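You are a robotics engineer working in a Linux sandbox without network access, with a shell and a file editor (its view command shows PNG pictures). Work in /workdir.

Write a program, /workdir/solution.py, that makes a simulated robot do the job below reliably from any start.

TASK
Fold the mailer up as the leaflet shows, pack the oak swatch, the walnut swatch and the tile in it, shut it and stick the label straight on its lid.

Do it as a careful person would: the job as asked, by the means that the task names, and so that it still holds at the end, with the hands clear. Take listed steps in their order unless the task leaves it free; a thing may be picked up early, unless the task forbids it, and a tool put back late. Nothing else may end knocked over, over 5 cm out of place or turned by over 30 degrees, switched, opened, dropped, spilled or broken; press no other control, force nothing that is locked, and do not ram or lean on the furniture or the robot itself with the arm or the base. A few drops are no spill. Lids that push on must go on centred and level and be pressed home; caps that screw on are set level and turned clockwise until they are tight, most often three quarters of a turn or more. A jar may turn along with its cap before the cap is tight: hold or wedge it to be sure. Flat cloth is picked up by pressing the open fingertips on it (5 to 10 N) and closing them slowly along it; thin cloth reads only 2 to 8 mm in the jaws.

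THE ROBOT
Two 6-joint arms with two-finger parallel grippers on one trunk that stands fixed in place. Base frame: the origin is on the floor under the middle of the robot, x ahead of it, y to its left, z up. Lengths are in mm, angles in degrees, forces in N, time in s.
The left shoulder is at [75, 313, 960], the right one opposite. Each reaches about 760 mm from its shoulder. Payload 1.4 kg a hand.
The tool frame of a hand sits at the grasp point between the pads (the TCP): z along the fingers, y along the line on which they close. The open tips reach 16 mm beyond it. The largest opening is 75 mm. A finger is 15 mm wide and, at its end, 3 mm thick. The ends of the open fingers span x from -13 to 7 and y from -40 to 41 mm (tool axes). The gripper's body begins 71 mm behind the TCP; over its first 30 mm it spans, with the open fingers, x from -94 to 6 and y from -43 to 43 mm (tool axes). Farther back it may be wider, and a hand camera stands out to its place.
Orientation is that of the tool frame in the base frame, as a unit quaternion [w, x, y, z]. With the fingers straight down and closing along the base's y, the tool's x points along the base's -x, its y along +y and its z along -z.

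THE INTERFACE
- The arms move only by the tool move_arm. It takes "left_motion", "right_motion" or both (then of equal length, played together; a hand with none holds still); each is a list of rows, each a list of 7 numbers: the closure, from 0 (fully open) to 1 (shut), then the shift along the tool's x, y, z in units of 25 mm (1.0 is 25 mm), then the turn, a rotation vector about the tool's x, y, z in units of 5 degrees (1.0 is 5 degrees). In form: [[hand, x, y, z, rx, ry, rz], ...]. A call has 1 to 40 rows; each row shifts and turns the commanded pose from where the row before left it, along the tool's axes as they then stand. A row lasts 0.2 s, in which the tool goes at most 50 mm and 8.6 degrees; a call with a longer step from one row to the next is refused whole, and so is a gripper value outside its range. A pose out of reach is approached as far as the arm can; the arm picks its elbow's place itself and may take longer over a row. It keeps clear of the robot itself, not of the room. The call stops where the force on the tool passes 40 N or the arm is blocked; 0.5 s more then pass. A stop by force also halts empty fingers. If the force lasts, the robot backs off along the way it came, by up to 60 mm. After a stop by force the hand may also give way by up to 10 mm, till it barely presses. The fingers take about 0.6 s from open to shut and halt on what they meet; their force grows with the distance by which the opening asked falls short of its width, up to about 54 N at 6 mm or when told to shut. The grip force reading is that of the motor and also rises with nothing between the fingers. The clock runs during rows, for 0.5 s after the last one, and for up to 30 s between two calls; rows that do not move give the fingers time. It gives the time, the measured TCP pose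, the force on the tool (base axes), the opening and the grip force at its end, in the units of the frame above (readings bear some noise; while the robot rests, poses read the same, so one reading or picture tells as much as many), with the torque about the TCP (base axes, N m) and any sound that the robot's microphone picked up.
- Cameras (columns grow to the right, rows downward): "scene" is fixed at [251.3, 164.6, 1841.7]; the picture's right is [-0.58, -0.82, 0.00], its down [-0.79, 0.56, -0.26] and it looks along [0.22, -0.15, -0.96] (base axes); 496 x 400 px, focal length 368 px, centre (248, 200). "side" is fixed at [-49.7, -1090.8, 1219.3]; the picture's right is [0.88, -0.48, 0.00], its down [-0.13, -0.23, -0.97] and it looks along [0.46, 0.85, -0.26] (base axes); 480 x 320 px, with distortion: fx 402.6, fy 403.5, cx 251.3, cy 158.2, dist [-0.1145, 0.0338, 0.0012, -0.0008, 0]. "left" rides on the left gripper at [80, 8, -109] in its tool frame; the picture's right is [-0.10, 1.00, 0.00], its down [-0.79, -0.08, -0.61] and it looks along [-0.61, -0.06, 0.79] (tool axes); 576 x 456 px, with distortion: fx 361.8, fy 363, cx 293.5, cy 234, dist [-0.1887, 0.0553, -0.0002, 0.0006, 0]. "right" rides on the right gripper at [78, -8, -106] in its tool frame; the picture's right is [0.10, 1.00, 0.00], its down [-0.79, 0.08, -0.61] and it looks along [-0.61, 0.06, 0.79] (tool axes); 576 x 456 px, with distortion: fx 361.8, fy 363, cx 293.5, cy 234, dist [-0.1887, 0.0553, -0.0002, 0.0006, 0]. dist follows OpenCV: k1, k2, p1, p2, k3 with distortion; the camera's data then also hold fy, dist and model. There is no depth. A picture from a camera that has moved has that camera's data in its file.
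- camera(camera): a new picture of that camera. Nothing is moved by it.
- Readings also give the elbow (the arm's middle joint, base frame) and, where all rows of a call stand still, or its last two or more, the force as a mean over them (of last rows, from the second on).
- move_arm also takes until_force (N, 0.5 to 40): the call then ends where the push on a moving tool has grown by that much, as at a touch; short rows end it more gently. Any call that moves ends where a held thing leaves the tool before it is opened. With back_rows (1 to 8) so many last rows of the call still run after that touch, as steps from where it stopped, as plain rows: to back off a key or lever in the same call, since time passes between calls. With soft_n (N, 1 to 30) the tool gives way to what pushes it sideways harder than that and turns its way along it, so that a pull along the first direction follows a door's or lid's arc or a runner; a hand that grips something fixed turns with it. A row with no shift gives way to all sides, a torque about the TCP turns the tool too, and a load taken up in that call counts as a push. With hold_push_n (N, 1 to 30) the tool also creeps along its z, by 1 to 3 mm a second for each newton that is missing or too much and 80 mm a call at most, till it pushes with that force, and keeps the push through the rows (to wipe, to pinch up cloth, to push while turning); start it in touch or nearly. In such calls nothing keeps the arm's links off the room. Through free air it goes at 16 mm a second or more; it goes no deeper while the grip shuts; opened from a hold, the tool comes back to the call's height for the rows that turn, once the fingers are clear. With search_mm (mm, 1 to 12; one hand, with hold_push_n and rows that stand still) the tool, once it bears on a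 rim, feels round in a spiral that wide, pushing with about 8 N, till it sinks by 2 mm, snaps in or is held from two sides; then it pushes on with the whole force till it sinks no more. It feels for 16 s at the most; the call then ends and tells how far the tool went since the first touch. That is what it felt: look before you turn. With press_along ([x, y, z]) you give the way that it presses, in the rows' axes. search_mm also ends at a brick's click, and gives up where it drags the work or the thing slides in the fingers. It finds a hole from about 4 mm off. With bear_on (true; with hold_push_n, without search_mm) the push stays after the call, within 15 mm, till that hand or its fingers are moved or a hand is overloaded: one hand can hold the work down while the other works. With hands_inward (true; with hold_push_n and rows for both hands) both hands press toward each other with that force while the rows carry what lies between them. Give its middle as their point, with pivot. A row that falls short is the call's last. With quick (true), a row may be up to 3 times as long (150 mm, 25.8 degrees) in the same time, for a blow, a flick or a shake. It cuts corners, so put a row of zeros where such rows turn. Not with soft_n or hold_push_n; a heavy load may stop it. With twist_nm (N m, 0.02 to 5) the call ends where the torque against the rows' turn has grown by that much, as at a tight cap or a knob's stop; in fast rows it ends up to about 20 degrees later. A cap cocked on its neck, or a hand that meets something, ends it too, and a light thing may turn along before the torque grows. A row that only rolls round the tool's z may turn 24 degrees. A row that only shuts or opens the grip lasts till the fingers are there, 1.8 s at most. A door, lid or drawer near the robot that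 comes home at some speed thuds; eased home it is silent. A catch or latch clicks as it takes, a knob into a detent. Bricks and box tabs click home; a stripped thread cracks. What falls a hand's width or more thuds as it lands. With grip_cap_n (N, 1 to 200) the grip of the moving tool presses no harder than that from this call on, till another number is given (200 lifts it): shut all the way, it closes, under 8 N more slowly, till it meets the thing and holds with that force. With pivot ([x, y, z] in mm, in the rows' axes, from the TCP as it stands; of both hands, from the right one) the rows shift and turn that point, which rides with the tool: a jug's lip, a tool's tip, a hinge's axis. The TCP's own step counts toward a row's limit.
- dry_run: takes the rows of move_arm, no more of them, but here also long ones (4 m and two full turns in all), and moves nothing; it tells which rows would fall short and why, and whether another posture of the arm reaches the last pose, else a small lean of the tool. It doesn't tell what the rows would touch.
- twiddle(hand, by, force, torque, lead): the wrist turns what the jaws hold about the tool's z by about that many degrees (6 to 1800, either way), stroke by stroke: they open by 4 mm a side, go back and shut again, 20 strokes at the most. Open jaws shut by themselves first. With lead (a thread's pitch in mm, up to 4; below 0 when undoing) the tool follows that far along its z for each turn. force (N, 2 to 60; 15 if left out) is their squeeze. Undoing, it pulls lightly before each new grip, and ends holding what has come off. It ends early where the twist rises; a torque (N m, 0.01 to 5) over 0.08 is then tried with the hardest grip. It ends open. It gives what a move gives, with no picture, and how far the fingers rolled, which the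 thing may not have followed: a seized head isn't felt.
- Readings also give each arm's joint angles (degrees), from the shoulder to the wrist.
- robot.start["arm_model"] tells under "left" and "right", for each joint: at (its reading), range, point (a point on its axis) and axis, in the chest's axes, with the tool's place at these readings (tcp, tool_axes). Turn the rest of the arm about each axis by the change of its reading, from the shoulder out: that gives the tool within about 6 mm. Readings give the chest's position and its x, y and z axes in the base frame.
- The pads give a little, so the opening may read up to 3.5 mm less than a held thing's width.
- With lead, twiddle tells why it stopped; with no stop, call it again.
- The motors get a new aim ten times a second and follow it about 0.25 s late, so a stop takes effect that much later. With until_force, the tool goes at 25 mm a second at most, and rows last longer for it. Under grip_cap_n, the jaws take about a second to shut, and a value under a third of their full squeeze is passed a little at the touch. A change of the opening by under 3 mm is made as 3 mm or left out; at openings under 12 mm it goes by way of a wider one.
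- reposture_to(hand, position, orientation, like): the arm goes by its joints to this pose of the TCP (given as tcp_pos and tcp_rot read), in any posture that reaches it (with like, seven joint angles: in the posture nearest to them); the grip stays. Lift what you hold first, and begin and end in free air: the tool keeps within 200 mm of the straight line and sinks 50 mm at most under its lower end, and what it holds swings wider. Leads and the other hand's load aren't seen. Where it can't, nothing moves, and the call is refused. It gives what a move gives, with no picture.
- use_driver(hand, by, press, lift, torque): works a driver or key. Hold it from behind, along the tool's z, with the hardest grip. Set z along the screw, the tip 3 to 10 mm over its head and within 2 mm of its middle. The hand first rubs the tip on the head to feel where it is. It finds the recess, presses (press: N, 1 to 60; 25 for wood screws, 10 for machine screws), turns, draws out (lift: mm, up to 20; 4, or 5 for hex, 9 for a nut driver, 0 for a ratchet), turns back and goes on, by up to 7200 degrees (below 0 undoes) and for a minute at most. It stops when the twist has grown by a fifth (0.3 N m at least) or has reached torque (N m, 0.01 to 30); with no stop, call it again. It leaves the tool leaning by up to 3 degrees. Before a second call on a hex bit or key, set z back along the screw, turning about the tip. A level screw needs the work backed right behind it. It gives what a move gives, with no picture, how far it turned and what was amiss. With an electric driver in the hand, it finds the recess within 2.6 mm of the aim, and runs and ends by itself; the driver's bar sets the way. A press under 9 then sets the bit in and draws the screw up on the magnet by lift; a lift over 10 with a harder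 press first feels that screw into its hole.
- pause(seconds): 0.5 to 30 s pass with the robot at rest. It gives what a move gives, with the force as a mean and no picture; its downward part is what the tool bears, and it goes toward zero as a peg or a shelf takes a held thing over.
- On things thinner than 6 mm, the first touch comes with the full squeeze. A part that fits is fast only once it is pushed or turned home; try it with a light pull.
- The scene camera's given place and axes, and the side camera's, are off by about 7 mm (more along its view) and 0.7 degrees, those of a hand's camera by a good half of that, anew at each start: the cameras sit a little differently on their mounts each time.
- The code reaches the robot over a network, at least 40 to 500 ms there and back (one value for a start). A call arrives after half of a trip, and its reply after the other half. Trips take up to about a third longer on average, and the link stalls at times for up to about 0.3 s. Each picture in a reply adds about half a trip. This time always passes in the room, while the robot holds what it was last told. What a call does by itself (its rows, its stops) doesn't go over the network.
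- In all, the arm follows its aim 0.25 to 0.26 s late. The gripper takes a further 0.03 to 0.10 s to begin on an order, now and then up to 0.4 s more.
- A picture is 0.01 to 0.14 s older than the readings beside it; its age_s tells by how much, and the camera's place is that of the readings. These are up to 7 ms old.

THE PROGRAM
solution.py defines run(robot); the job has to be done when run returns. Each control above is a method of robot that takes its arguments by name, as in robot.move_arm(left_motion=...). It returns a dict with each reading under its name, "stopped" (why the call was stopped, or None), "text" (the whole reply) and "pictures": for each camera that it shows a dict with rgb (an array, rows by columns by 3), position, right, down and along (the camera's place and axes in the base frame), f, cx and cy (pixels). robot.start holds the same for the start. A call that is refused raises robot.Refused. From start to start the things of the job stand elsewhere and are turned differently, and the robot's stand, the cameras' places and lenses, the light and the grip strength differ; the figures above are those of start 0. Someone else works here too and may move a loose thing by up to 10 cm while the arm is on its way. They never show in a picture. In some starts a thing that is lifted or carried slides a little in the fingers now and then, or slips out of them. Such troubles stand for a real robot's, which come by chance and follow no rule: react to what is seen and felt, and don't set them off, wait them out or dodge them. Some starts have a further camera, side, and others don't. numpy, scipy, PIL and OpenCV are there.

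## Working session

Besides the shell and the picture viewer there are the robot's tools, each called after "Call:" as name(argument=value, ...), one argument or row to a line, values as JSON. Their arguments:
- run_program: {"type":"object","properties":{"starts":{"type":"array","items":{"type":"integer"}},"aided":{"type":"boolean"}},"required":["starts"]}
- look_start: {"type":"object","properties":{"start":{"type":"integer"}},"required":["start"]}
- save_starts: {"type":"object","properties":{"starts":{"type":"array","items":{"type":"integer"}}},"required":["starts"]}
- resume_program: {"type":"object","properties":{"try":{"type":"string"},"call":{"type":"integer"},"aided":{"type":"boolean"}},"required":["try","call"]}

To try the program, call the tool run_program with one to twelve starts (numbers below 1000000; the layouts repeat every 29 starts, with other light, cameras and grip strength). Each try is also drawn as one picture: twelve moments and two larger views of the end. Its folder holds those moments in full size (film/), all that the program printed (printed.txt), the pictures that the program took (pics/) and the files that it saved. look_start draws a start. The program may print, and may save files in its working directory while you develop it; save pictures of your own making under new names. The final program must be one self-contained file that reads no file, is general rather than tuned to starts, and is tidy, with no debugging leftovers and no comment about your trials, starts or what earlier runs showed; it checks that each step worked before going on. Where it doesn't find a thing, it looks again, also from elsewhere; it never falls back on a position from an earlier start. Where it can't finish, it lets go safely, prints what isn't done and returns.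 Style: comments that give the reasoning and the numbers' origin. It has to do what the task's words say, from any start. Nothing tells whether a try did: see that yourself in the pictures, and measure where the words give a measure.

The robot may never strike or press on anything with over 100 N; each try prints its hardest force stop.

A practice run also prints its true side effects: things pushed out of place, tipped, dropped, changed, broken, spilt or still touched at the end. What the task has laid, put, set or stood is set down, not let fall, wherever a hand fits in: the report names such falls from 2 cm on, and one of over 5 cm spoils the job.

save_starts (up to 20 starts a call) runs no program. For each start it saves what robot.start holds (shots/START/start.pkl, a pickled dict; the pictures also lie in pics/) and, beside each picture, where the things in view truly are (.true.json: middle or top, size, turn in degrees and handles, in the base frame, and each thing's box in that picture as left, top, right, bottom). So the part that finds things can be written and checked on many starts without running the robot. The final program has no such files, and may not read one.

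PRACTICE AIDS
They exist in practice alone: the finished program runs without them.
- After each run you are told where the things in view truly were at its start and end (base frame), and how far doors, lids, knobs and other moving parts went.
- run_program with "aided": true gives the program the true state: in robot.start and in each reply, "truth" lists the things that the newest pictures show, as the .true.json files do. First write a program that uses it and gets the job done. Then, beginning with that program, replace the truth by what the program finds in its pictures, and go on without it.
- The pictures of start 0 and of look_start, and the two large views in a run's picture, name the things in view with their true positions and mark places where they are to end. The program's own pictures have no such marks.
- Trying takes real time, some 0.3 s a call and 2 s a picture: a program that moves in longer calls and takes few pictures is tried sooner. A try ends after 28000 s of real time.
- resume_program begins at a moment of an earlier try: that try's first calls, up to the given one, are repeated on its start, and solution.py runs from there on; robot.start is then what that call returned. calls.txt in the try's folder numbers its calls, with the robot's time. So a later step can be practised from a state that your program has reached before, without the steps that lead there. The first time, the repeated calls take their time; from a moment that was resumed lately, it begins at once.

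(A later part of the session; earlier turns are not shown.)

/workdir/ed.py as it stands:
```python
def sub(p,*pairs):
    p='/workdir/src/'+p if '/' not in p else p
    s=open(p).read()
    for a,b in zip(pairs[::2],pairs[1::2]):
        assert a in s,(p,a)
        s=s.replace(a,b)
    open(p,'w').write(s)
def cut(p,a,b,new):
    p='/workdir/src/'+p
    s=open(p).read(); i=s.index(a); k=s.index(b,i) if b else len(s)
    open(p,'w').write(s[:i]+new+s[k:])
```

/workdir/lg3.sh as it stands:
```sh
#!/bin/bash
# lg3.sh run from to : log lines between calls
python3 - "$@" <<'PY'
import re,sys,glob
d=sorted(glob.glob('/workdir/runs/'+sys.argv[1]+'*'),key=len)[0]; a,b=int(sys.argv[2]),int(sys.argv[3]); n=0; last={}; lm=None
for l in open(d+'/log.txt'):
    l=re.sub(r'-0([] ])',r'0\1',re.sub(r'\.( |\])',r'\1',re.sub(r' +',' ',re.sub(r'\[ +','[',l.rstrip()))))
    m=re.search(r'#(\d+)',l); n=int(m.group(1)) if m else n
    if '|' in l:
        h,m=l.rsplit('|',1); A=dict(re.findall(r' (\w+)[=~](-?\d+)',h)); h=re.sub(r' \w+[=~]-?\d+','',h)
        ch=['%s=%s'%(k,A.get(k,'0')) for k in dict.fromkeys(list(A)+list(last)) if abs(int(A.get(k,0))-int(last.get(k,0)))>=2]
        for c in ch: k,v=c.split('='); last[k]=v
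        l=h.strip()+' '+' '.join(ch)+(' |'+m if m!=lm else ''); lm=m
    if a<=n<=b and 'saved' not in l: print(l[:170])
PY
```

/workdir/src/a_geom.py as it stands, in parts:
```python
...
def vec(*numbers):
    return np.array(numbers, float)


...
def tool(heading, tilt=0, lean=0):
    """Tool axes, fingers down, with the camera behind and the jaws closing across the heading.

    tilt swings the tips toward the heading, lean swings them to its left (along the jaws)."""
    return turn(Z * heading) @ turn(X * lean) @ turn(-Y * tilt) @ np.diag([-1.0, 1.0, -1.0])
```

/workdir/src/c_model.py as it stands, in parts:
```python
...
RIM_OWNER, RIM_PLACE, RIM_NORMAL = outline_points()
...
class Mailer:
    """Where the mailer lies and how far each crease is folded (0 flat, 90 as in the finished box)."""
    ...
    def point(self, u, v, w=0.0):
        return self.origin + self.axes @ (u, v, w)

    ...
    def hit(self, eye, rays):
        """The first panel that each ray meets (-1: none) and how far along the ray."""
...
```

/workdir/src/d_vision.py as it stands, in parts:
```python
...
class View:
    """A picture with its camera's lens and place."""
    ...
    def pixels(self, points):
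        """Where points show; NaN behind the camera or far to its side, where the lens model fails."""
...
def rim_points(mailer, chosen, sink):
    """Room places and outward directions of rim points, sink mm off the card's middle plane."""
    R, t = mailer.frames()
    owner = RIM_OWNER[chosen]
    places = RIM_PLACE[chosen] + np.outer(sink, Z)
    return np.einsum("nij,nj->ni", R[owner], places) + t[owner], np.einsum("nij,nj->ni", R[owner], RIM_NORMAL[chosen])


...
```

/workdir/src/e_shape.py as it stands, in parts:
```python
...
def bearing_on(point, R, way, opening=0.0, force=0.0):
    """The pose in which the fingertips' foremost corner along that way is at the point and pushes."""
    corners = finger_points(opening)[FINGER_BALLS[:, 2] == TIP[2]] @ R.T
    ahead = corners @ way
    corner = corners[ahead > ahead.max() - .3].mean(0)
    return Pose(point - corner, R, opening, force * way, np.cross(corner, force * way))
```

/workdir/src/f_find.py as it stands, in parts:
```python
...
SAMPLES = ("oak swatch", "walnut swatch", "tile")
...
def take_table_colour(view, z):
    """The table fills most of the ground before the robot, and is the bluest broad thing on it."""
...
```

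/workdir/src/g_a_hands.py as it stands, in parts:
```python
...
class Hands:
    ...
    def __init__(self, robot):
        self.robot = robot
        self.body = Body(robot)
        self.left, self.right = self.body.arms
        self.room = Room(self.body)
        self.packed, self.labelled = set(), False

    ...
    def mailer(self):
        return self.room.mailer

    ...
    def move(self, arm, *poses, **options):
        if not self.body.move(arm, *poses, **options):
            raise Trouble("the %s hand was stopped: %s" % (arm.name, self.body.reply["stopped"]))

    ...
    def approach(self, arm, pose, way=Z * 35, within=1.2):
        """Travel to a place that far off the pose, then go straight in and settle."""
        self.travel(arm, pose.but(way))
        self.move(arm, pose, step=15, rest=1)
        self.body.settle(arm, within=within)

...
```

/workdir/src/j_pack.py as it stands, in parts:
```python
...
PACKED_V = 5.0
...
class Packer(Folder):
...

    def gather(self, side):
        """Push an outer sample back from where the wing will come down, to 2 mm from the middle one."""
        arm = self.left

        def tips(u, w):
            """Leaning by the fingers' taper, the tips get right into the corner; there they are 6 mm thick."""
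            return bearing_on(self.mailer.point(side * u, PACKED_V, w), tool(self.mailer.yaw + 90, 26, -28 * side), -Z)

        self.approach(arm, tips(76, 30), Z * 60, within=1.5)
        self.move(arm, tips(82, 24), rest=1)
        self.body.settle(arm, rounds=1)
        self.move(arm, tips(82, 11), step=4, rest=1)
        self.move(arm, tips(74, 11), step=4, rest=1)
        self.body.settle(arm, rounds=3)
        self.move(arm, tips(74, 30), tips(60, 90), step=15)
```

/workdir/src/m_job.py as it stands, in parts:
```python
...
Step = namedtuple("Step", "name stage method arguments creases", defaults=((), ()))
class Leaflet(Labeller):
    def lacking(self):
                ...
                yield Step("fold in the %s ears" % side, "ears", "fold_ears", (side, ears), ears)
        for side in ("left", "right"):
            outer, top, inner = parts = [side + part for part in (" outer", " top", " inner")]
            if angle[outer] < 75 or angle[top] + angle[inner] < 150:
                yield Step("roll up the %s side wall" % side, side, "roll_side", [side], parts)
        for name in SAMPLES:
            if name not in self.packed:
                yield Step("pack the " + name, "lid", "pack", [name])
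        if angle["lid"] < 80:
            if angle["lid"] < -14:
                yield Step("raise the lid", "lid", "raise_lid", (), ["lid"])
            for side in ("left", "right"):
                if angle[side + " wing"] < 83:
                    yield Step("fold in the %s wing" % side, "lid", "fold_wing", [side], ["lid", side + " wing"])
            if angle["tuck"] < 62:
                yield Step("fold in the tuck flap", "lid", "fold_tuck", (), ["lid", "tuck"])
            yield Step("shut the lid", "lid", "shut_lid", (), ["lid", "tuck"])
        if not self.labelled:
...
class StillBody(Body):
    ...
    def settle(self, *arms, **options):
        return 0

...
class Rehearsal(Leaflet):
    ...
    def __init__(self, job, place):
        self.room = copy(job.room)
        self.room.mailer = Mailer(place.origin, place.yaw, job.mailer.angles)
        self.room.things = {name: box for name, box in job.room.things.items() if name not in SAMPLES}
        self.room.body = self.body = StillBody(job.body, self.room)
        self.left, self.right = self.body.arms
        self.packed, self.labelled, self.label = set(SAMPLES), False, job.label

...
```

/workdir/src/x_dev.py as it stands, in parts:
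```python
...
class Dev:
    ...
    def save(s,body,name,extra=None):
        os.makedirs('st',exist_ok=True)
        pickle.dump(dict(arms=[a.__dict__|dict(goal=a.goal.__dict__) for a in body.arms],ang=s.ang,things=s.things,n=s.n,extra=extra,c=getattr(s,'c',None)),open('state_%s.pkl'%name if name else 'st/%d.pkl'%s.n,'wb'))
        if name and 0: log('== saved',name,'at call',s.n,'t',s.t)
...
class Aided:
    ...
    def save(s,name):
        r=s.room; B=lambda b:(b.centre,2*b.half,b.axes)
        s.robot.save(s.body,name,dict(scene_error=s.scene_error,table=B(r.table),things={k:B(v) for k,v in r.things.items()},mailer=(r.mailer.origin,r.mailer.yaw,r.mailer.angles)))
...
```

```bash
cd /workdir && ./lg3.sh 069 600 700 | cut -c1-120
```

```text
#603 approach l [-75 11 37] e[3 0 2] F[2 0 1] o0 F=89 B=89 RFe=90 LFe=90 RBe=90 LBe=90 Ro=90 Lo=90 Rt=84 Lt=91 Ri=96 Li=
#604 settled l [-77 11 35] e[0 -1 1] F[0 -1 0] o0 
#605 gather l [-83 8 27] e[0 -3 -1] F[1 0 0] o0 
#606 settled l [-82 10 28] e[1 -1 0] F[2 1 0] o0 
#607 gather l [-82 12 19] e[1 1 3] F[1 -1 1] o0 
#608 gather l [-80 11 18] e[-5 0 3] F[-5 -4 2] o0 
#611 settled l [-77 12 18] e[-2 1 3] F[-1 -1 4] o0 
#612 gather l [-56 12 81] e[6 0 -13] F[0 1 -1] o0 
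#614 approach l [80 10 39] e[3 -1 5] F[-1 0 0] o0 
#617 settled l [76 12 33] e[-1 0 -1] F[-1 -1 0] o0 
#618 gather l [80 12 27] e[-3 0 -1] F[-1 0 1] o0 
#619 settled l [82 12 28] e[-1 1 0] F[-1 0 0] o0 
#620 gather l [84 12 17] e[0 1 1] F[-1 0 1] o0  | 396 24 741 y-88 t0
#621 gather l [82 15 17] e[6 3 2] F[-1 -2 1] o0 
#624 settled l [77 11 16] e[2 0 1] F[-2 -2 2] o0 
#625 gather l [53 5 83] e[-8 -7 -11] F[0 0 0] o0 
look resumed  | 396 24 741 y-88 t0 off [1 0] 0.0
#630 oak swatch [-50.9 2.8 11 ] -3.0
#630 walnut swatch [47.2 4.4 11 ] 0.0
#630 tile [0.2 6 11 ] 0.0
```

```bash
cd /workdir && python3 - <<'E'
from ed import *
cut('j_pack.py','    def gather(self, side):',None,'''    def gather(self):
        """The fingers that set the tile down spread the swatches to where the wings will come down."""
        arm = self.left
        for side in (-1, 1):
            def tips(u, w):
                """Leaning by the fingers' taper, the tips get right into the corner; there they are 6 mm thick."""
                R = tool(self.mailer.yaw + 90, 26, -28 * side)
                return bearing_on(self.mailer.point(side * u, PACKED_V, w), R, -Z)

            self.approach(arm, tips(76, 30), Z * 60, within=1.5)
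            self.move(arm, tips(82, 24), rest=1)
            self.body.settle(arm, rounds=1)
            self.move(arm, tips(82, 9), step=4, rest=1)
            self.move(arm, tips(72, 9), step=4, rest=1)
            self.body.settle(arm, rounds=3)
            self.move(arm, tips(73, 30), tips(60, 95), step=15)
        self.gathered = True
''')
sub('g_a_hands.py','self.packed, self.labelled = set(), False','self.packed, self.gathered, self.labelled = set(), False, False')
sub('m_job.py','''        if angle["lid"] < 80:
''','''        if not self.gathered and angle["lid"] < 20:
            yield Step("push the samples together", "lid", "gather")
        if angle["lid"] < 80:
''','self.packed, self.labelled, self.label = set(SAMPLES), False, job.label','self.packed, self.gathered, self.labelled, self.label = set(SAMPLES), job.gathered, False, job.label')
E
cat src/d_vision.py src/g_look.py
```

```text
# ---------------------------------------------------------------- pictures


class View:
    """A picture with its camera's lens and place."""

    def __init__(self, data):
        self.rgb = np.asarray(data["rgb"])
        self.focal = vec(data["f"], data.get("fy", data["f"]))
        self.centre = vec(data["cx"], data["cy"])
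        self.dist = np.array(data.get("dist", np.zeros(5)), float)
        u, _, vt = np.linalg.svd(np.array([data["right"], data["down"], data["along"]], float).T)
        self.eye, self.axes = np.array(data["position"], float), u @ vt
        self.doubt = vec(8, 8, 12, .8, .8, .8)      # of the place and turn of the camera
        soft = cv2.GaussianBlur(self.rgb.astype(np.float32), (0, 0), .7) + 2
        self.light, self.grey = soft.max(2), soft.mean(2)
        # Card is brown and the table blue-grey; this ratio tells them apart in sun and shade alike.
        self.warmth = (soft[..., 0] - soft[..., 2]) / (soft[..., 0] + soft[..., 2])
        self.hidden = np.zeros(self.light.shape, bool)

    def nudged(self, change):
        other = object.__new__(View)
        other.__dict__.update(self.__dict__, eye=self.eye + change[:3], axes=turn(change[3:6]) @ self.axes)
        return other

    def pixels(self, points):
        """Where points show; NaN behind the camera or far to its side, where the lens model fails."""
        local = (np.asarray(points, float) - self.eye) @ self.axes
        flat = local[..., :2] / np.maximum(local[..., 2:], 1e-6)
        flat[(np.abs(flat) > 1.5).any(-1)] = np.nan
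        x, y = flat[..., 0], flat[..., 1]
        k1, k2, p1, p2, k3 = self.dist
        r = x * x + y * y
        bend = 1 + r * (k1 + r * (k2 + r * k3))
        return self.centre + self.focal * np.stack([x * bend + 2 * p1 * x * y + p2 * (r + 2 * x * x),
                                                    y * bend + p1 * (r + 2 * y * y) + 2 * p2 * x * y], -1)

    def rays(self, pixels):
        seen = ((np.asarray(pixels, float) - self.centre) / self.focal).reshape(-1, 1, 2)
        flat = cv2.undistortPointsIter(seen, np.eye(3), self.dist, None, None, (3, 20, 1e-8))[:, 0]
        return np.c_[flat, np.ones(len(flat))] @ self.axes.T

    def on_level(self, pixels, z):
        rays = self.rays(pixels)
        return self.eye + rays * (z - self.eye[2]) / rays[:, 2:]

    def masked(self, image):
        return np.where(self.hidden, np.nan, image).astype(np.float32)

    def hide(self, balls, margin):
        """Mark what these balls cover."""
        mask, far = self.hidden.astype(np.uint8), (balls[:, :3] - self.eye) @ self.axes[:, 2]
        for pixel, radius in zip(self.pixels(balls[:, :3]), (balls[:, 3] + margin) * self.focal[0] / far):
            if np.isfinite(pixel).all():
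                cv2.circle(mask, np.round(pixel).astype(int).tolist(), int(radius) + 1, 1, -1)
        self.hidden = mask > 0

    def hide_black(self):
        """Mark the black hands: broad, dark and without colour."""
        dark = (self.light < .45 * np.percentile(self.light, 75)) & (self.warmth < .14)
        dark = cv2.morphologyEx(dark.astype(np.uint8), cv2.MORPH_OPEN, np.ones((5, 5)))
        self.hidden |= cv2.dilate(dark, np.ones((7, 7))) > 0


def sample(image, pixels):
    """The image between its pixels; NaN outside of it."""
    where = np.nan_to_num(pixels, nan=-9).astype(np.float32)
    shape = where.shape[:-1]
    where = where.reshape(-1, shape[-1], 2)
    if not where.size:
        return np.zeros(shape + image.shape[2:], np.float32)
    values = cv2.remap(image, where[..., 0], where[..., 1], cv2.INTER_LINEAR,
                       borderMode=cv2.BORDER_CONSTANT, borderValue=(np.nan,) * 3)
    return values.reshape(shape + image.shape[2:])


def rim_points(mailer, chosen, sink):
    """Room places and outward directions of rim points, sink mm off the card's middle plane."""
    R, t = mailer.frames()
    owner = RIM_OWNER[chosen]
    places = RIM_PLACE[chosen] + np.outer(sink, Z)
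    return np.einsum("nij,nj->ni", R[owner], places) + t[owner], np.einsum("nij,nj->ni", R[owner], RIM_NORMAL[chosen])


def visible_rim(view, mailer):
    """The rim points that stand out against what is not card: index, sink, pixel and outward direction there."""
    chosen = np.arange(len(RIM_OWNER))
    places, outward = rim_points(mailer, chosen, np.zeros(len(chosen)))
    faces = mailer.frames()[0][RIM_OWNER][:, :, 2]
    to_eye = view.eye - places
    # A cut edge turned toward the camera is dark, and reads as half card; else the near face bounds it.
    sink = np.where((to_eye * outward).sum(1) > 0, 0, np.sign((to_eye * faces).sum(1)) * CARD / 2)
    places = places + faces * sink[:, None]
    pixels = view.pixels(places)
    along = view.pixels(places + np.cross(faces, outward)) - pixels
    normals = along[:, ::-1] * (1, -1) / np.maximum(np.linalg.norm(along, axis=1, keepdims=True), 1e-9)
    normals *= np.sign(((view.pixels(places + outward) - pixels) * normals).sum(1, keepdims=True))
    size = vec(*view.light.shape[::-1])
    chosen = np.flatnonzero((np.abs(pixels - size / 2) < size / 2 + 40).all(1) & np.isfinite(normals).all(1))
    if not len(chosen):
        return chosen, sink[chosen], pixels[chosen], normals[chosen]
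    gap = np.maximum(2.0, 3.0 * view.focal[0] / np.linalg.norm(to_eye[chosen], axis=1))[:, None]
    probes = [pixels[chosen] + k * gap * normals[chosen] for k in (-1, 1, 2)]
    met = mailer.hit(view.eye, view.rays(np.concatenate(probes)))[0].reshape(3, -1)
    chosen = chosen[(met[0] >= 0) & (met[1] < 0) & (met[2] < 0)]
    return chosen, sink[chosen], pixels[chosen], normals[chosen]


def find_steps(image, pixels, normals, reach):
    """How far along each normal the image falls most steeply, and by how much."""
    offsets = np.arange(-reach - 2, reach + 2.01, .5)
    profile = sample(image, pixels[:, None] + normals[:, None] * offsets[:, None])
    fall = (profile[:, :-8] + profile[:, 2:-6] - profile[:, 6:-2] - profile[:, 8:]) / 2
    whole = np.isfinite(fall).all(1)
    fall = np.nan_to_num(fall)
    near = np.abs(np.arange(fall.shape[1]) - fall.argmax(1)[:, None]) < 6
    weights = np.clip(fall - .7 * fall.max(1, keepdims=True), 0, None) * near
    return (weights * offsets[4:-4]).sum(1) / (weights.sum(1) + 1e-9), np.where(whole, fall.max(1), np.nan)


CARD_WARMTH = 0.3       # above the table's


def card_edges(view, mailer, reach):
    """Rim points matched to the picture, and the share of those in sight that found an edge."""
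    chosen, sink, pixels, normals = visible_rim(view, mailer)
    offsets, falls = find_steps(view.masked(view.warmth / CARD_WARMTH), pixels, normals, reach)
    good = np.nan_to_num(falls) > .35
    found = (pixels + offsets[:, None] * normals)[good]
    return (chosen[good], sink[good], found, normals[good]), good.sum() / max(np.isfinite(falls).sum(), 1)


def edge_errors(view, mailer, edges):
    chosen, sink, found, normals = edges
    return np.nan_to_num(((view.pixels(rim_points(mailer, chosen, sink)[0]) - found) * normals).sum(1), nan=30)


def fit_flat(view, mailer):
    """The flat blank's place in one view."""
    for reach in (6, 4, 3, 2):
        edges, _ = card_edges(view, mailer, reach)
        mailer = mailer.shifted(*least_squares(
            lambda x: np.r_[edge_errors(view, mailer.shifted(*x), edges), x / 30], np.zeros(3), loss="cauchy",
            f_scale=reach / 4).x)
    return mailer


def sight_blank(view, mailer, doubt):
    """Fit a camera's place to the flat blank: the change that puts it right, and how well that is known."""
    _, _, pixels, normals = visible_rim(view, mailer)
    if len(pixels) < 40:
        return None
    # Up to 6 degrees and 20 mm of error shift the picture by some 60 pixels: find that shift first.
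    image = view.masked(np.clip(view.warmth / CARD_WARMTH, -.2, 1))
    shifts = np.stack(np.meshgrid(*[np.arange(-66, 67, 3)] * 2), -1).reshape(-1, 1, 2)
    contrast = sample(image, pixels - 5 * normals + shifts) - sample(image, pixels + 5 * normals + shifts)
    dx, dy = shifts[np.nansum(contrast, 1).argmax(), 0]
    change = np.r_[0, 0, 0, np.degrees(view.axes @ (dy, -dx, 0) / view.focal[0])]
    for reach in (14, 10, 7, 5, 3, 3):
        edges, share = card_edges(view.nudged(change), mailer, reach)
        if len(edges[0]) < 40:
            return None
        fit = least_squares(lambda x: np.r_[edge_errors(view.nudged(x), mailer, edges), x / doubt],
                            change, loss="cauchy", f_scale=reach / 5, max_nfev=12)
        change = fit.x
    if share < .6 or np.median(np.abs(fit.fun)) > .7:
        return None
    return change, np.linalg.inv(fit.jac.T @ fit.jac)


FINGER_CORNERS = np.array([[6.5, -39, 15.5], [6.5, 39, 15.5]])      # topmost in a hand camera's picture


def finger_pixels(light, guesses):
    """The tops of the two open black fingers in a picture that is light around them, or None."""
    found = []
    for guess in guesses:
        left, top = np.round(guess).astype(int) - 32
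        patch = cv2.resize(light[top:top + 72, left:left + 64], None, fx=4, fy=4, interpolation=cv2.INTER_CUBIC)
        black, behind = np.percentile(patch, 3), np.median(patch[:32])
        labels = cv2.connectedComponents((patch < (black + behind) / 2).astype(np.uint8))[1]
        if behind < 1.6 * black or not labels[-1].any():
            return None
        rows, columns = np.nonzero(labels == np.bincount(labels[-1][labels[-1] > 0]).argmax())
        if rows.min() < 8:
            return None
        crown = (rows >= rows.min() + 6) & (rows < rows.min() + 12)
        found.append((left, top) + (vec(columns[crown].mean(), rows.min()) + .5) / 4 - .5)
    return np.array(found)


class HandView(View):
    """A picture from a hand, placed by what is known of that arm's errors."""

    def __init__(self, data, arm):
        super().__init__(data)
        p, R = arm.read_pose
        self.arm, self.q, self.torques = arm, arm.q.copy(), arm.weight_torques(arm.q)
        self.mount = R.T @ (self.eye - p), R.T @ self.axes
        self.eye, self.axes = self.placed(arm.error)
        self.doubt = vec(1.2, 1.2, 1.2, .2, .2, .2)
        self.hide_black()

    def mounted(self, error):
        return self.mount[0] + error[21:24], turn(error[18:21]) @ self.mount[1]

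    def placed(self, error, q=None):
        p, R = self.arm.truly(self.q, error, self.torques) if q is None else self.arm.truly(q, error)
        eye, axes = self.mounted(error)
        return p + R @ eye, R @ axes

    def foreseen(self, q):
        """The camera as it will stand at those joint readings."""
        view = self.nudged(np.zeros(6))
        view.eye, view.axes = self.placed(self.arm.error, q)
        return view

    def own_fingers(self, error):
        """The pixels at which the open fingers' corners should show."""
        view = self.nudged(np.zeros(6))
        view.eye, view.axes = self.mounted(error)
        return view.pixels(FINGER_CORNERS)


def calibrate(sightings, fingers, mailer):
    """Fit both arms' errors and the blank's place to the sightings; returns the blank and the worst miss."""
    arms = list(fingers)
    weights = []
    for view, seen, spread in sightings:
        # The joints' play isn't modelled: it leaves about a millimetre and 0.2 degrees in each sighting.
        weights.append(np.linalg.cholesky(np.linalg.inv(spread + np.diag(view.doubt ** 2))).T)

    def misses(x):
        errors = {arm: x[4 + 24 * i:28 + 24 * i] for i, arm in enumerate(arms)}
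        swivel, out = turn(Z * x[3]), []
        for (view, seen, _), weight in zip(sightings, weights):
            eye, axes = view.placed(errors[view.arm])
            eye = mailer.origin + swivel.T @ (eye - mailer.origin - x[:3])
            out.append(weight @ np.r_[eye - seen.eye, rotvec(swivel.T @ axes @ seen.axes.T)])
        for arm, (view, pixels) in fingers.items():
            out += [(errors[arm] - ERROR_USUAL) / ERROR_SPREAD, (view.own_fingers(errors[arm]) - pixels).ravel() / .7]
        return np.concatenate(out + [x[:4] / 100])

    start = np.concatenate([np.zeros(4)] + [arm.error for arm in arms])
    fit = least_squares(misses, start, loss="soft_l1", f_scale=2, x_scale="jac", max_nfev=25)
    for i, arm in enumerate(arms):
        arm.error = fit.x[4 + 24 * i:28 + 24 * i]
    each = np.linalg.norm(fit.fun[:6 * len(sightings)].reshape(-1, 6), axis=1)
    return Mailer(mailer.origin + fit.x[:3], mailer.yaw + fit.x[3], mailer.angles), each


# ---------------------------------------------------------------- looking


class Looker(Hands):
    """Finds the things, and finds out how far the robot's readings are off."""

    def __init__(self, robot):
        super().__init__(robot)
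        self.scene_error, self.calibrated, self.label = np.zeros(6), False, None

    def picture(self, camera):
        return self.robot.camera(camera=camera)["pictures"][camera]

    def scene(self):
        view = View(self.picture("scene")).nudged(self.scene_error)
        view.hide(np.vstack([whole_arm(arm) for arm in self.body.arms]), 8 if self.calibrated else 18)
        take_table_colour(view, TABLE_TOP)
        return view

    def hand_view(self, arm):
        view = HandView(self.picture(arm.name), arm)
        view.hide(whole_arm(self.body.other(arm)), 8)
        take_table_colour(view, TABLE_TOP)
        return view

    def stand_aside(self, x=190, y=550):
        """Both hands high up beside the table, where they hide least of it."""
        tracks = {}
        for arm in self.body.arms:
            arm.goal, arm.trim = Pose((x, arm.side * y, 990), tool(0), FULL_OPENING), np.zeros(6)
            tracks[arm] = [(q, FULL_OPENING) for q in self.body.between(arm, arm.joints(*arm.aim), arm.solve(arm.goal))]
        self.body.play(tracks, rest=1)

    def survey(self, view):
        """Table, flat blank, leaflet, feeder and samples from a scene picture. True if all were there."""
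        room = self.room
        z = room.top if room.table else TABLE_TOP
        table, blank = find_table(view, z), find_blank(view, z)
        if not table or not blank:
            return False
        room.table, room.mailer = table, fit_flat(view, blank)
        far_strip = Box(table.centre + (220, 0, 180), (260, TABLE[1], 320))
        room.things = {"leaflet": find_leaflet(view, table, room.mailer) or far_strip}
        return all([self.spot_label(view)] + [self.spot_sample(view, name) for name in SAMPLES])

    def ground(self, view, height, near=None):
        """The whole table at that height over it, or finer what lies near a place."""
        table, z = self.room.table, self.room.top + height
        if near is None:
            return Ground(view, vec(*table.centre[:2], z), table.half[:2] + 20, 3.5)
        return Ground(view, vec(*near[:2], z), (170, 170), 2)

    def spot_label(self, view, near=None):
        """Put the feeder down in the room; returns its label, or None if the view doesn't show that."""
        label, score = find_label(self.ground(view, FEEDER[2] - 1, near))
        if score < .62:
            return None
        label = fit_top(view, ramp(view.grey / view.table_grey, 1.0, 1.4), label, (5, 3, 2)) or label
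        self.label = label
        self.room.things["feeder"] = Box(label.centre + label.axes @ (0, FEEDER_BEHIND, 1 - FEEDER[2] / 2), FEEDER,
                                         label.axes)
        return label

    def spot_sample(self, view, name, near=None):
        """Put the sample down in the room if the view shows it lying on the table."""
        room, ground = self.room, self.ground(view, SAMPLE[2], near)
        fixed = {key: box for key, box in room.things.items() if key not in SAMPLES}
        box, score = find_sample(ground, name, ground.bare(room.table, self.mailer, fixed))
        if score < .5:
            return None
        likeness = sample_likeness(view.warmth - view.table_warmth, view.grey / view.table_grey, name)
        room.things[name] = fit_top(view, view.masked(likeness), box, (5, 3)) or box
        return room.things[name]

    def viewpoints(self, arm, count):
        """Poses over the blank, as unlike as can be, from which the camera has much of its rim in clear view."""
        lens, pool = self.hand_view(arm), []
        rim, outward = (each[OUTER_RIM] @ self.mailer.axes.T for each in (RIM_PLACE, RIM_NORMAL))
        for x, y, height, heading, tilt, lean in np.random.default_rng(0).uniform(
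                (300, -90, 70, -25, -15, -30), (560, 260, 190, 115, 50, 35), (900, 6)):
            pose = Pose((x, arm.side * y, self.room.top + height), tool(-arm.side * heading, tilt, arm.side * lean),
                        FULL_OPENING)
            q = arm.solve(pose, spare=8)
            if q is None:
                continue
            # The fingers stand in the lower 60 % of the picture.
            off = np.abs(lens.foreseen(q).pixels(self.mailer.origin + rim) - lens.centre * (1, .45))
            seen = outward[(off < lens.centre * (.92, .38)).all(1), :2]
            if np.linalg.eigvalsh(seen.T @ seen)[0] > 22 and self.room.margin(arm, [pose]) > 30:
                pool.append((q / (20, 15, 20, 25, 25, 45), pose))
        chosen = pool[:1]
        while 0 < len(chosen) < min(count, len(pool)):
            chosen.append(max(pool, key=lambda each: min(norm(each[0] - other[0]) for other in chosen)))
        return [pose for _, pose in sorted(chosen, key=lambda each: each[0][5])]

    def sight(self, arm):
        """Pictures of the blank from one hand: the sightings, and where its own fingers show."""
        sightings, fingers = [], []
        for pose in self.viewpoints(arm, 11):
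            try:
                self.room.travel(arm, pose, 20, 39)
            except Trouble:
                continue
            view = self.hand_view(arm)
            fit = sight_blank(view, self.mailer, vec(30, 30, 30, 10, 10, 10))
            if fit:
                sightings.append((view, view.nudged(fit[0]), fit[1]))
            fingers.append(finger_pixels(view.light, view.own_fingers(arm.error)))
        self.go_home(arm)
        fingers = [each for each in fingers if each is not None]
        if len(sightings) < 5 or not fingers:
            raise Trouble("the %s hand's camera doesn't make out the blank" % arm.name)
        return sightings, (sightings[0][0], np.median(fingers, 0))

    def calibrate(self):
        """The blank is the yardstick: each hand looks at it in many postures, then the scene camera does."""
        before = self.mailer
        seen = {arm: self.sight(arm) for arm in self.body.arms}
        view = self.scene()
        after = fit_flat(view, before)
        if strokes_between(before, after) > .03:
            raise Trouble("the blank was moved while the hands looked at it")
        mailer, self.misses = calibrate([each for sightings, _ in seen.values() for each in sightings],
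                                        {arm: fingers for arm, (_, fingers) in seen.items()}, before)
        fit = sight_blank(view, mailer, 3 * view.doubt)
        if not fit:
            raise Trouble("the scene camera doesn't make out the blank")
        self.scene_error, self.calibrated = fit[0], True
        self.room.table.centre[2] += mailer.origin[2] - self.room.top
        for arm in self.body.arms:
            self.body.anchor(arm)

    def aimed(self, place, target, heading=None):
        """The hand at that place, with the target in the clear part of its camera's picture."""
        heading, tilt = bearing(target - place) if heading is None else heading, 0
        for _ in range(4):
            way = (target - place - tool(heading, tilt) @ (80, 0, -125)) @ turn(Z * heading)
            tilt = bearing((-way[2], way[0])) - 17
        return Pose(place, tool(heading, tilt, bearing((-way[2], way[1]))), FULL_OPENING)

    def go_looking(self):
        """Both hands to where they see the mailer from either side and leave it in the scene camera's view."""
        for arm in self.body.arms:
            self.room.travel(arm, self.aimed(vec(330, 260 * arm.side, 980), self.mailer.point(0, 15, 30)))
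```

```bash
cd /workdir && cat src/f_find.py off.py
```

```text
# ---------------------------------------------------------------- finding things

SAMPLES = ("oak swatch", "walnut swatch", "tile")
SAMPLE, LABEL, FEEDER, TABLE = vec(70, 45, 16), vec(80, 70, .3), vec(120, 118, 76), vec(700, 1300, 40)
FEEDER_BEHIND = 48      # its middle from the label's, toward the label's top line
TABLE_TOP = 740.0       # to begin with; the hand cameras measure it


def ramp(x, zero, one):
    return np.clip((x - zero) / (one - zero), 0, 1)


def rectangle(size, centre=(0, 0)):
    return np.array([(-1, -1), (1, -1), (1, 1), (-1, 1)]) * size[:2] / 2 + centre


class Ground:
    """A picture laid out on a level plane, with its colours taken relative to the bare table's."""

    def __init__(self, view, centre, half, cell):
        x, y = (middle + np.arange(-reach, reach + cell / 2, cell) for middle, reach in zip(centre, half))
        self.points = np.stack([*np.meshgrid(x, y, indexing="ij"), np.full((len(x), len(y)), centre[2])], -1)
        self.view, self.cell, self.pixels = view, cell, view.pixels(self.points)
        self.warm = sample(view.masked(view.warmth), self.pixels) - view.table_warmth
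        self.bright = sample(view.masked(view.grey), self.pixels) / view.table_grey

    def bare(self, table, mailer, things):
        """The cells in which the camera should see the table and nothing else that is known."""
        eye, points = self.view.eye, self.points
        rays = (points - eye) / (eye[2] - points[..., 2:])
        taken = mailer.hit(eye, rays.reshape(-1, 3))[0].reshape(points.shape[:2]) >= 0
        for box in things.values():
            for z in np.linspace(-.9, .9, 5) * box.half[2] + box.centre[2]:
                taken |= box.distance(eye + rays * (eye[2] - z)) < 0
        taken = cv2.dilate(taken.astype(np.uint8), np.ones((int(4 / self.cell) * 2 + 1,) * 2)) > 0
        return ~taken & (np.abs(points - table.centre) < table.half - 4)[..., :2].all(-1)

    def template(self, outlines, yaw):
        reach = int(max(np.linalg.norm(outline, axis=1).max() for outline in outlines) / self.cell) + 8
        mask = np.zeros((2 * reach + 1,) * 2, np.uint8)
        for outline in outlines:
            cells = outline @ turn(Z * yaw)[1::-1, :2].T / self.cell + reach
            cv2.fillPoly(mask, [np.round(cells * 16).astype(np.int32)], 1, shift=4)
        return mask

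    def match(self, likeness, outlines, yaws, around=4):
        """Where the shape is most like the thing, and the cells around it least: score (1 at best), place, yaw."""
        signed, best = np.nan_to_num(likeness - .5).astype(np.float32), (-np.inf, None, None)
        for yaw in yaws:
            inside = self.template(outlines, yaw)
            ring = cv2.dilate(inside, cv2.getStructuringElement(cv2.MORPH_ELLIPSE, (2 * around + 1,) * 2)) - inside
            kernel = (inside / inside.sum() - ring / ring.sum()).astype(np.float32)
            score = cv2.filter2D(signed, -1, kernel, borderType=cv2.BORDER_CONSTANT)
            if score.max() > best[0]:
                best = float(score.max()), self.points[np.unravel_index(score.argmax(), score.shape)], float(yaw)
        return best


def take_table_colour(view, z):
    """The table fills most of the ground before the robot, and is the bluest broad thing on it."""
    x, y = np.meshgrid(np.arange(370, 680, 6.), np.arange(-560, 560, 6.))
    pixels = view.pixels(np.stack([x, y, np.full_like(x, z)], -1))
    warmth, grey = sample(view.masked(view.warmth), pixels), sample(view.masked(view.grey), pixels)
    lit = grey > .6 * np.nanpercentile(np.r_[grey.ravel(), 0], 75)
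    if lit.sum() < 30:
        warmth, grey, lit = view.warmth, view.grey, ~view.hidden
    bare = lit & (warmth < np.percentile(warmth[lit], 10) + .06)
    view.table_warmth, view.table_grey = np.median(warmth[bare]), np.median(grey[bare])


def whole_table(view, z, cell):
    return Ground(view, vec(560, 0, z), (460, 800), cell)


def find_table(view, z):
    """It stands square to the robot."""
    ground = whole_table(view, z, 4)
    bare = ramp(ground.warm, .06, .02) * ramp(ground.bright, .5, .7)
    score, place, _ = ground.match(bare, [rectangle(TABLE)], [0], 7)
    return Box(place - Z * TABLE[2] / 2, TABLE) if score > .15 else None


def find_blank(view, z):
    ground = whole_table(view, z, 5)
    outlines = [np.array(panel[3]) for panel in PANELS.values()]
    score, place, yaw = ground.match(ramp(ground.warm, .08, .18), outlines, range(0, 360, 3), 6)
    return Mailer(place, yaw) if score > .55 else None


def find_leaflet(view, table, mailer):
    """The broad patch of paper on the table. It leans back, so its foot is the patch's near edge."""
    ground = whole_table(view, mailer.origin[2], 4)
    paper = (ground.warm > .045) & ground.bare(table, mailer, {})
    paper = cv2.morphologyEx(paper.astype(np.uint8), cv2.MORPH_OPEN, np.ones((17, 17)))
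    count, labels, stats, _ = cv2.connectedComponentsWithStats(paper)
    if count < 2:
        return None
    patch = labels == 1 + stats[1:, cv2.CC_STAT_AREA].argmax()
    columns = np.flatnonzero(patch.any(0))
    near = ground.points[patch.argmax(0)[columns], columns]
    axes = turn(-Z * np.degrees(np.arctan(siegelslopes(near[:, 0], near[:, 1])[0])))
    foot, own = np.median(near @ axes[:, 0]), ground.points[patch] @ axes
    across = own[own[:, 0] < foot + 50, 1]
    # It is 430 mm wide: what is not seen of that may be at either end.
    return Box(axes @ (foot + 120, (across.min() + across.max()) / 2, mailer.origin[2] + 160),
               (250, max(np.ptp(across), 860 - np.ptp(across)) + 16, 320), axes)


def sample_likeness(warm, bright, name):
    """How much each place looks like that sample's top. The woods carry a white sticker."""
    white = ramp(bright, 1.1, 1.35) * ramp(warm, .22, .14)
    oak = ramp(warm, .12, .22) * ramp(bright, .62, .8)
    walnut = ramp(warm, .09, .17) * ramp(bright, .8, .66) * ramp(bright, .24, .34)
    if name == "tile":
        return np.maximum(white, .5 * ramp(warm, .04, .07) * ramp(warm, .22, .14) * ramp(bright, .4, .6))
    return np.maximum(oak if name == "oak swatch" else walnut, .45 * white)


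def find_sample(ground, name, free):
    """free marks the cells where it may lie."""
    likeness = np.where(free, sample_likeness(ground.warm, ground.bright, name), 0)
    score, place, yaw = ground.match(likeness, [rectangle(SAMPLE)], range(0, 180, 5), int(10 / ground.cell))
    return Box(place - Z * SAMPLE[2] / 2, SAMPLE, turn(Z * yaw)), score


def find_label(ground):
    """White, with the bar code at its foot and the dark feeder behind its head."""
    white = cv2.morphologyEx(np.nan_to_num(ramp(ground.bright, 1.15, 1.4) * ramp(ground.warm, .16, .1)),
                             cv2.MORPH_CLOSE, np.ones((int(12 / ground.cell),) * 2))
    score, place, yaw = ground.match(white, [rectangle(LABEL)], range(0, 180, 3), int(10 / ground.cell))

    def dark(box, behind, size):
        part = Box(box.centre + behind * box.axes[:, 1], (*size, 2), box.axes).distance(ground.points) < 0
        return -np.nan_to_num(ground.bright[part], nan=1).sum() / max(part.sum(), 1)

    turned = [Box(place, LABEL, turn(Z * (yaw + quarter))) for quarter in range(0, 360, 90)]
    return max(turned, key=lambda box: dark(box, 70, (90, 50)) + 2 * dark(box, -17, (50, 14))), score


def fit_top(view, image, box, reaches):
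    """Shift and turn a box till its top's rim lies where the image falls; None if much of it is not seen."""
    corners = rectangle(2 * box.half)
    own = np.array([(*(a + (b - a) * t), box.half[2]) for a, b in zip(corners, np.roll(corners, -1, 0))
                    for t in np.linspace(.1, .9, 12)])
    along = np.repeat([X, Y, -X, -Y], 12, 0)

    def moved(x):
        return Box(box.centre + (x[0], x[1], 0), 2 * box.half, turn(Z * x[2]) @ box.axes)

    def rim(x, offset=0):
        return view.pixels(moved(x).centre + (own + offset) @ moved(x).axes.T)

    change = np.zeros(3)
    for reach in reaches:
        pixels = rim(change)
        normals = (rim(change, along) - pixels)[:, ::-1] * (1, -1)
        normals *= np.sign(((rim(change, np.cross(along, Z)) - pixels) * normals).sum(1, keepdims=True))
        normals /= np.linalg.norm(normals, axis=1, keepdims=True)
        offsets, falls = find_steps(image, pixels, normals, reach)
        good = np.nan_to_num(falls) > .3
        if np.sum(good.reshape(4, -1).sum(1) >= 4) < 3:
            return None
        found = pixels + offsets[:, None] * normals
        change = least_squares(lambda x: np.nan_to_num(((rim(x) - found) * normals).sum(1)[good]), change,
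                               loss="cauchy", f_scale=reach / 4).x
    return moved(change)
import glob,pickle,json,time,os,re,sys
exec(''.join(open(f).read() for f in sorted(glob.glob('/workdir/src/[a-w]_*.py'))))
np.set_printoptions(precision=1,suppress=True,linewidth=200)
class FakeRobot:
    def __init__(s,n=0): s.start=pickle.load(open('/workdir/shots/%d/start.pkl'%n,'rb'))
def world(F=(425,70,-90),angles=None,edge=353):
    j=Hands(FakeRobot()); r=j.room; r.table=Box((edge+350,-15,720),(700,1300,40)); r.things={'leaflet':Box((edge+600,0,900),(300,520,320))}
    r.mailer=Mailer((F[0],F[1],740),F[2],angles or {'front':88,'back':82,'lid':-42,'tuck':5})
    return j
def put(arm,pose):
    arm.q=arm.solve(pose,-5); arm.opening=pose.opening; arm.goal=pose; arm.aim=arm.chain(arm.q)[:2]
def why(room,arm,pose,boxes,beside=None):
    q=arm.solve(pose,0)
    if q is None: return 'X'
    B=arm_balls(arm,q,pose.opening)
    d={k:b.gap(B) for k,b in boxes.items()}|{'other':ball_gap(B,room.other_balls(arm,beside)),'lee':4*arm.leeway(q),'elbow':q[2]-ELBOW_BENT,'beam':BEAM.gap(B[:-6])+15}
    k=min(d,key=d.get); return '%.0f%s'%(d[k],'' if d[k]>12 else ':'+k.replace('right ','').replace('left ',''))
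```

```bash
cd /workdir && cat > lk.py <<'E'
from off import *
def files(pat='067_*'):
    return sorted(glob.glob('/workdir/runs/%s/look_*.pkl'%pat),key=lambda f:(f.split('/')[3],int(f.split('/')[4].split('_')[1])))
def mkview(v):
    V=View(v['data']); V.eye,V.axes=v['eye'],v['axes']; V.hidden=np.unpackbits(v['hidden'])[:V.light.size].reshape(V.light.shape)>0
    V.doubt=vec(1,1,1,.05,.05,.05) if v['cam']=='scene' else vec(1.2,1.2,1.2,.2,.2,.2)
    take_table_colour(V,740.); V.cam=v['cam']; return V
def load(f):
    d=pickle.load(open(f,'rb')); d['V']=[mkview(v) for v in d['views']]; d['T']=Mailer(*d['true']); d['G']=Mailer(*d['guess']); return d
def draw(V,M,size=(400,300),over=True,around=None,img=None):
    P=V.pixels(rim_points(around or M,slice(None),np.zeros(len(RIM_OWNER)))[0]); lo,hi=np.nanmin(P,0),np.nanmax(P,0)
    H,W=V.light.shape; lo=np.maximum(lo,0); hi=np.minimum(hi,(W,H)); k=min(size/(hi-lo+12)); c=(lo+hi)/2
    A=np.array([[k,0,size[0]/2-k*c[0]],[0,k,size[1]/2-k*c[1]]]); im=cv2.warpAffine(V.rgb if img is None else img,A,size,flags=cv2.INTER_CUBIC)
    if over:
        X3=rim_points(M,slice(None),np.zeros(len(RIM_OWNER)))[0]; far=M.hit(V.eye,X3-V.eye)[1]
        for p in (V.pixels(X3[far>.985])@A[:,:2].T+A[:,2]):
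            if np.isfinite(p).all(): cv2.circle(im,np.round(p).astype(int).tolist(),0,(0,255,0),-1)
    return im
def sheet(rows,name):
    from PIL import Image
    Image.fromarray(np.vstack([np.hstack(r) for r in rows])).save('/workdir/v/'+name+'.png')
E
python3 - <<'E'
from lk import *
F=files('067_start7'); print([f.split('/')[-1][5:-4] for f in F])
rows=[]
for k in ('200_','253_','347_','438_'):
    d=load([f for f in F if 'look_'+k in f][0]); rows.append([draw(V,d['T'],(300,240),over=False) for V in d['V']])
sheet(rows,'a')
rows=[]
for k in ('601_','655_','717_','743_'):
    d=load([f for f in F if 'look_'+k in f][0]); rows.append([draw(V,d['T'],(300,240),over=False) for V in d['V']])
sheet(rows,'b')
E
```

```text
['060_start', '082_park', '102_park', '125_park', '139_slide_once', '153_slide_once', '168_slide_once', '183_slide_once', '200_start_flap', '234_fold_front', '253_start_flap', '282_fold_back', '306_carry', '347_fold_ears', '386_fold_ears', '438_roll_side', '488_roll_side', '528_pack', '572_pack', '601_pack', '626_raise_lid', '655_fold_wing', '687_fold_wing', '717_fold_tuck', '743_shut_lid', '768_shut_lid', '797_carry', '822_shut_lid', '891_stick_label']
```

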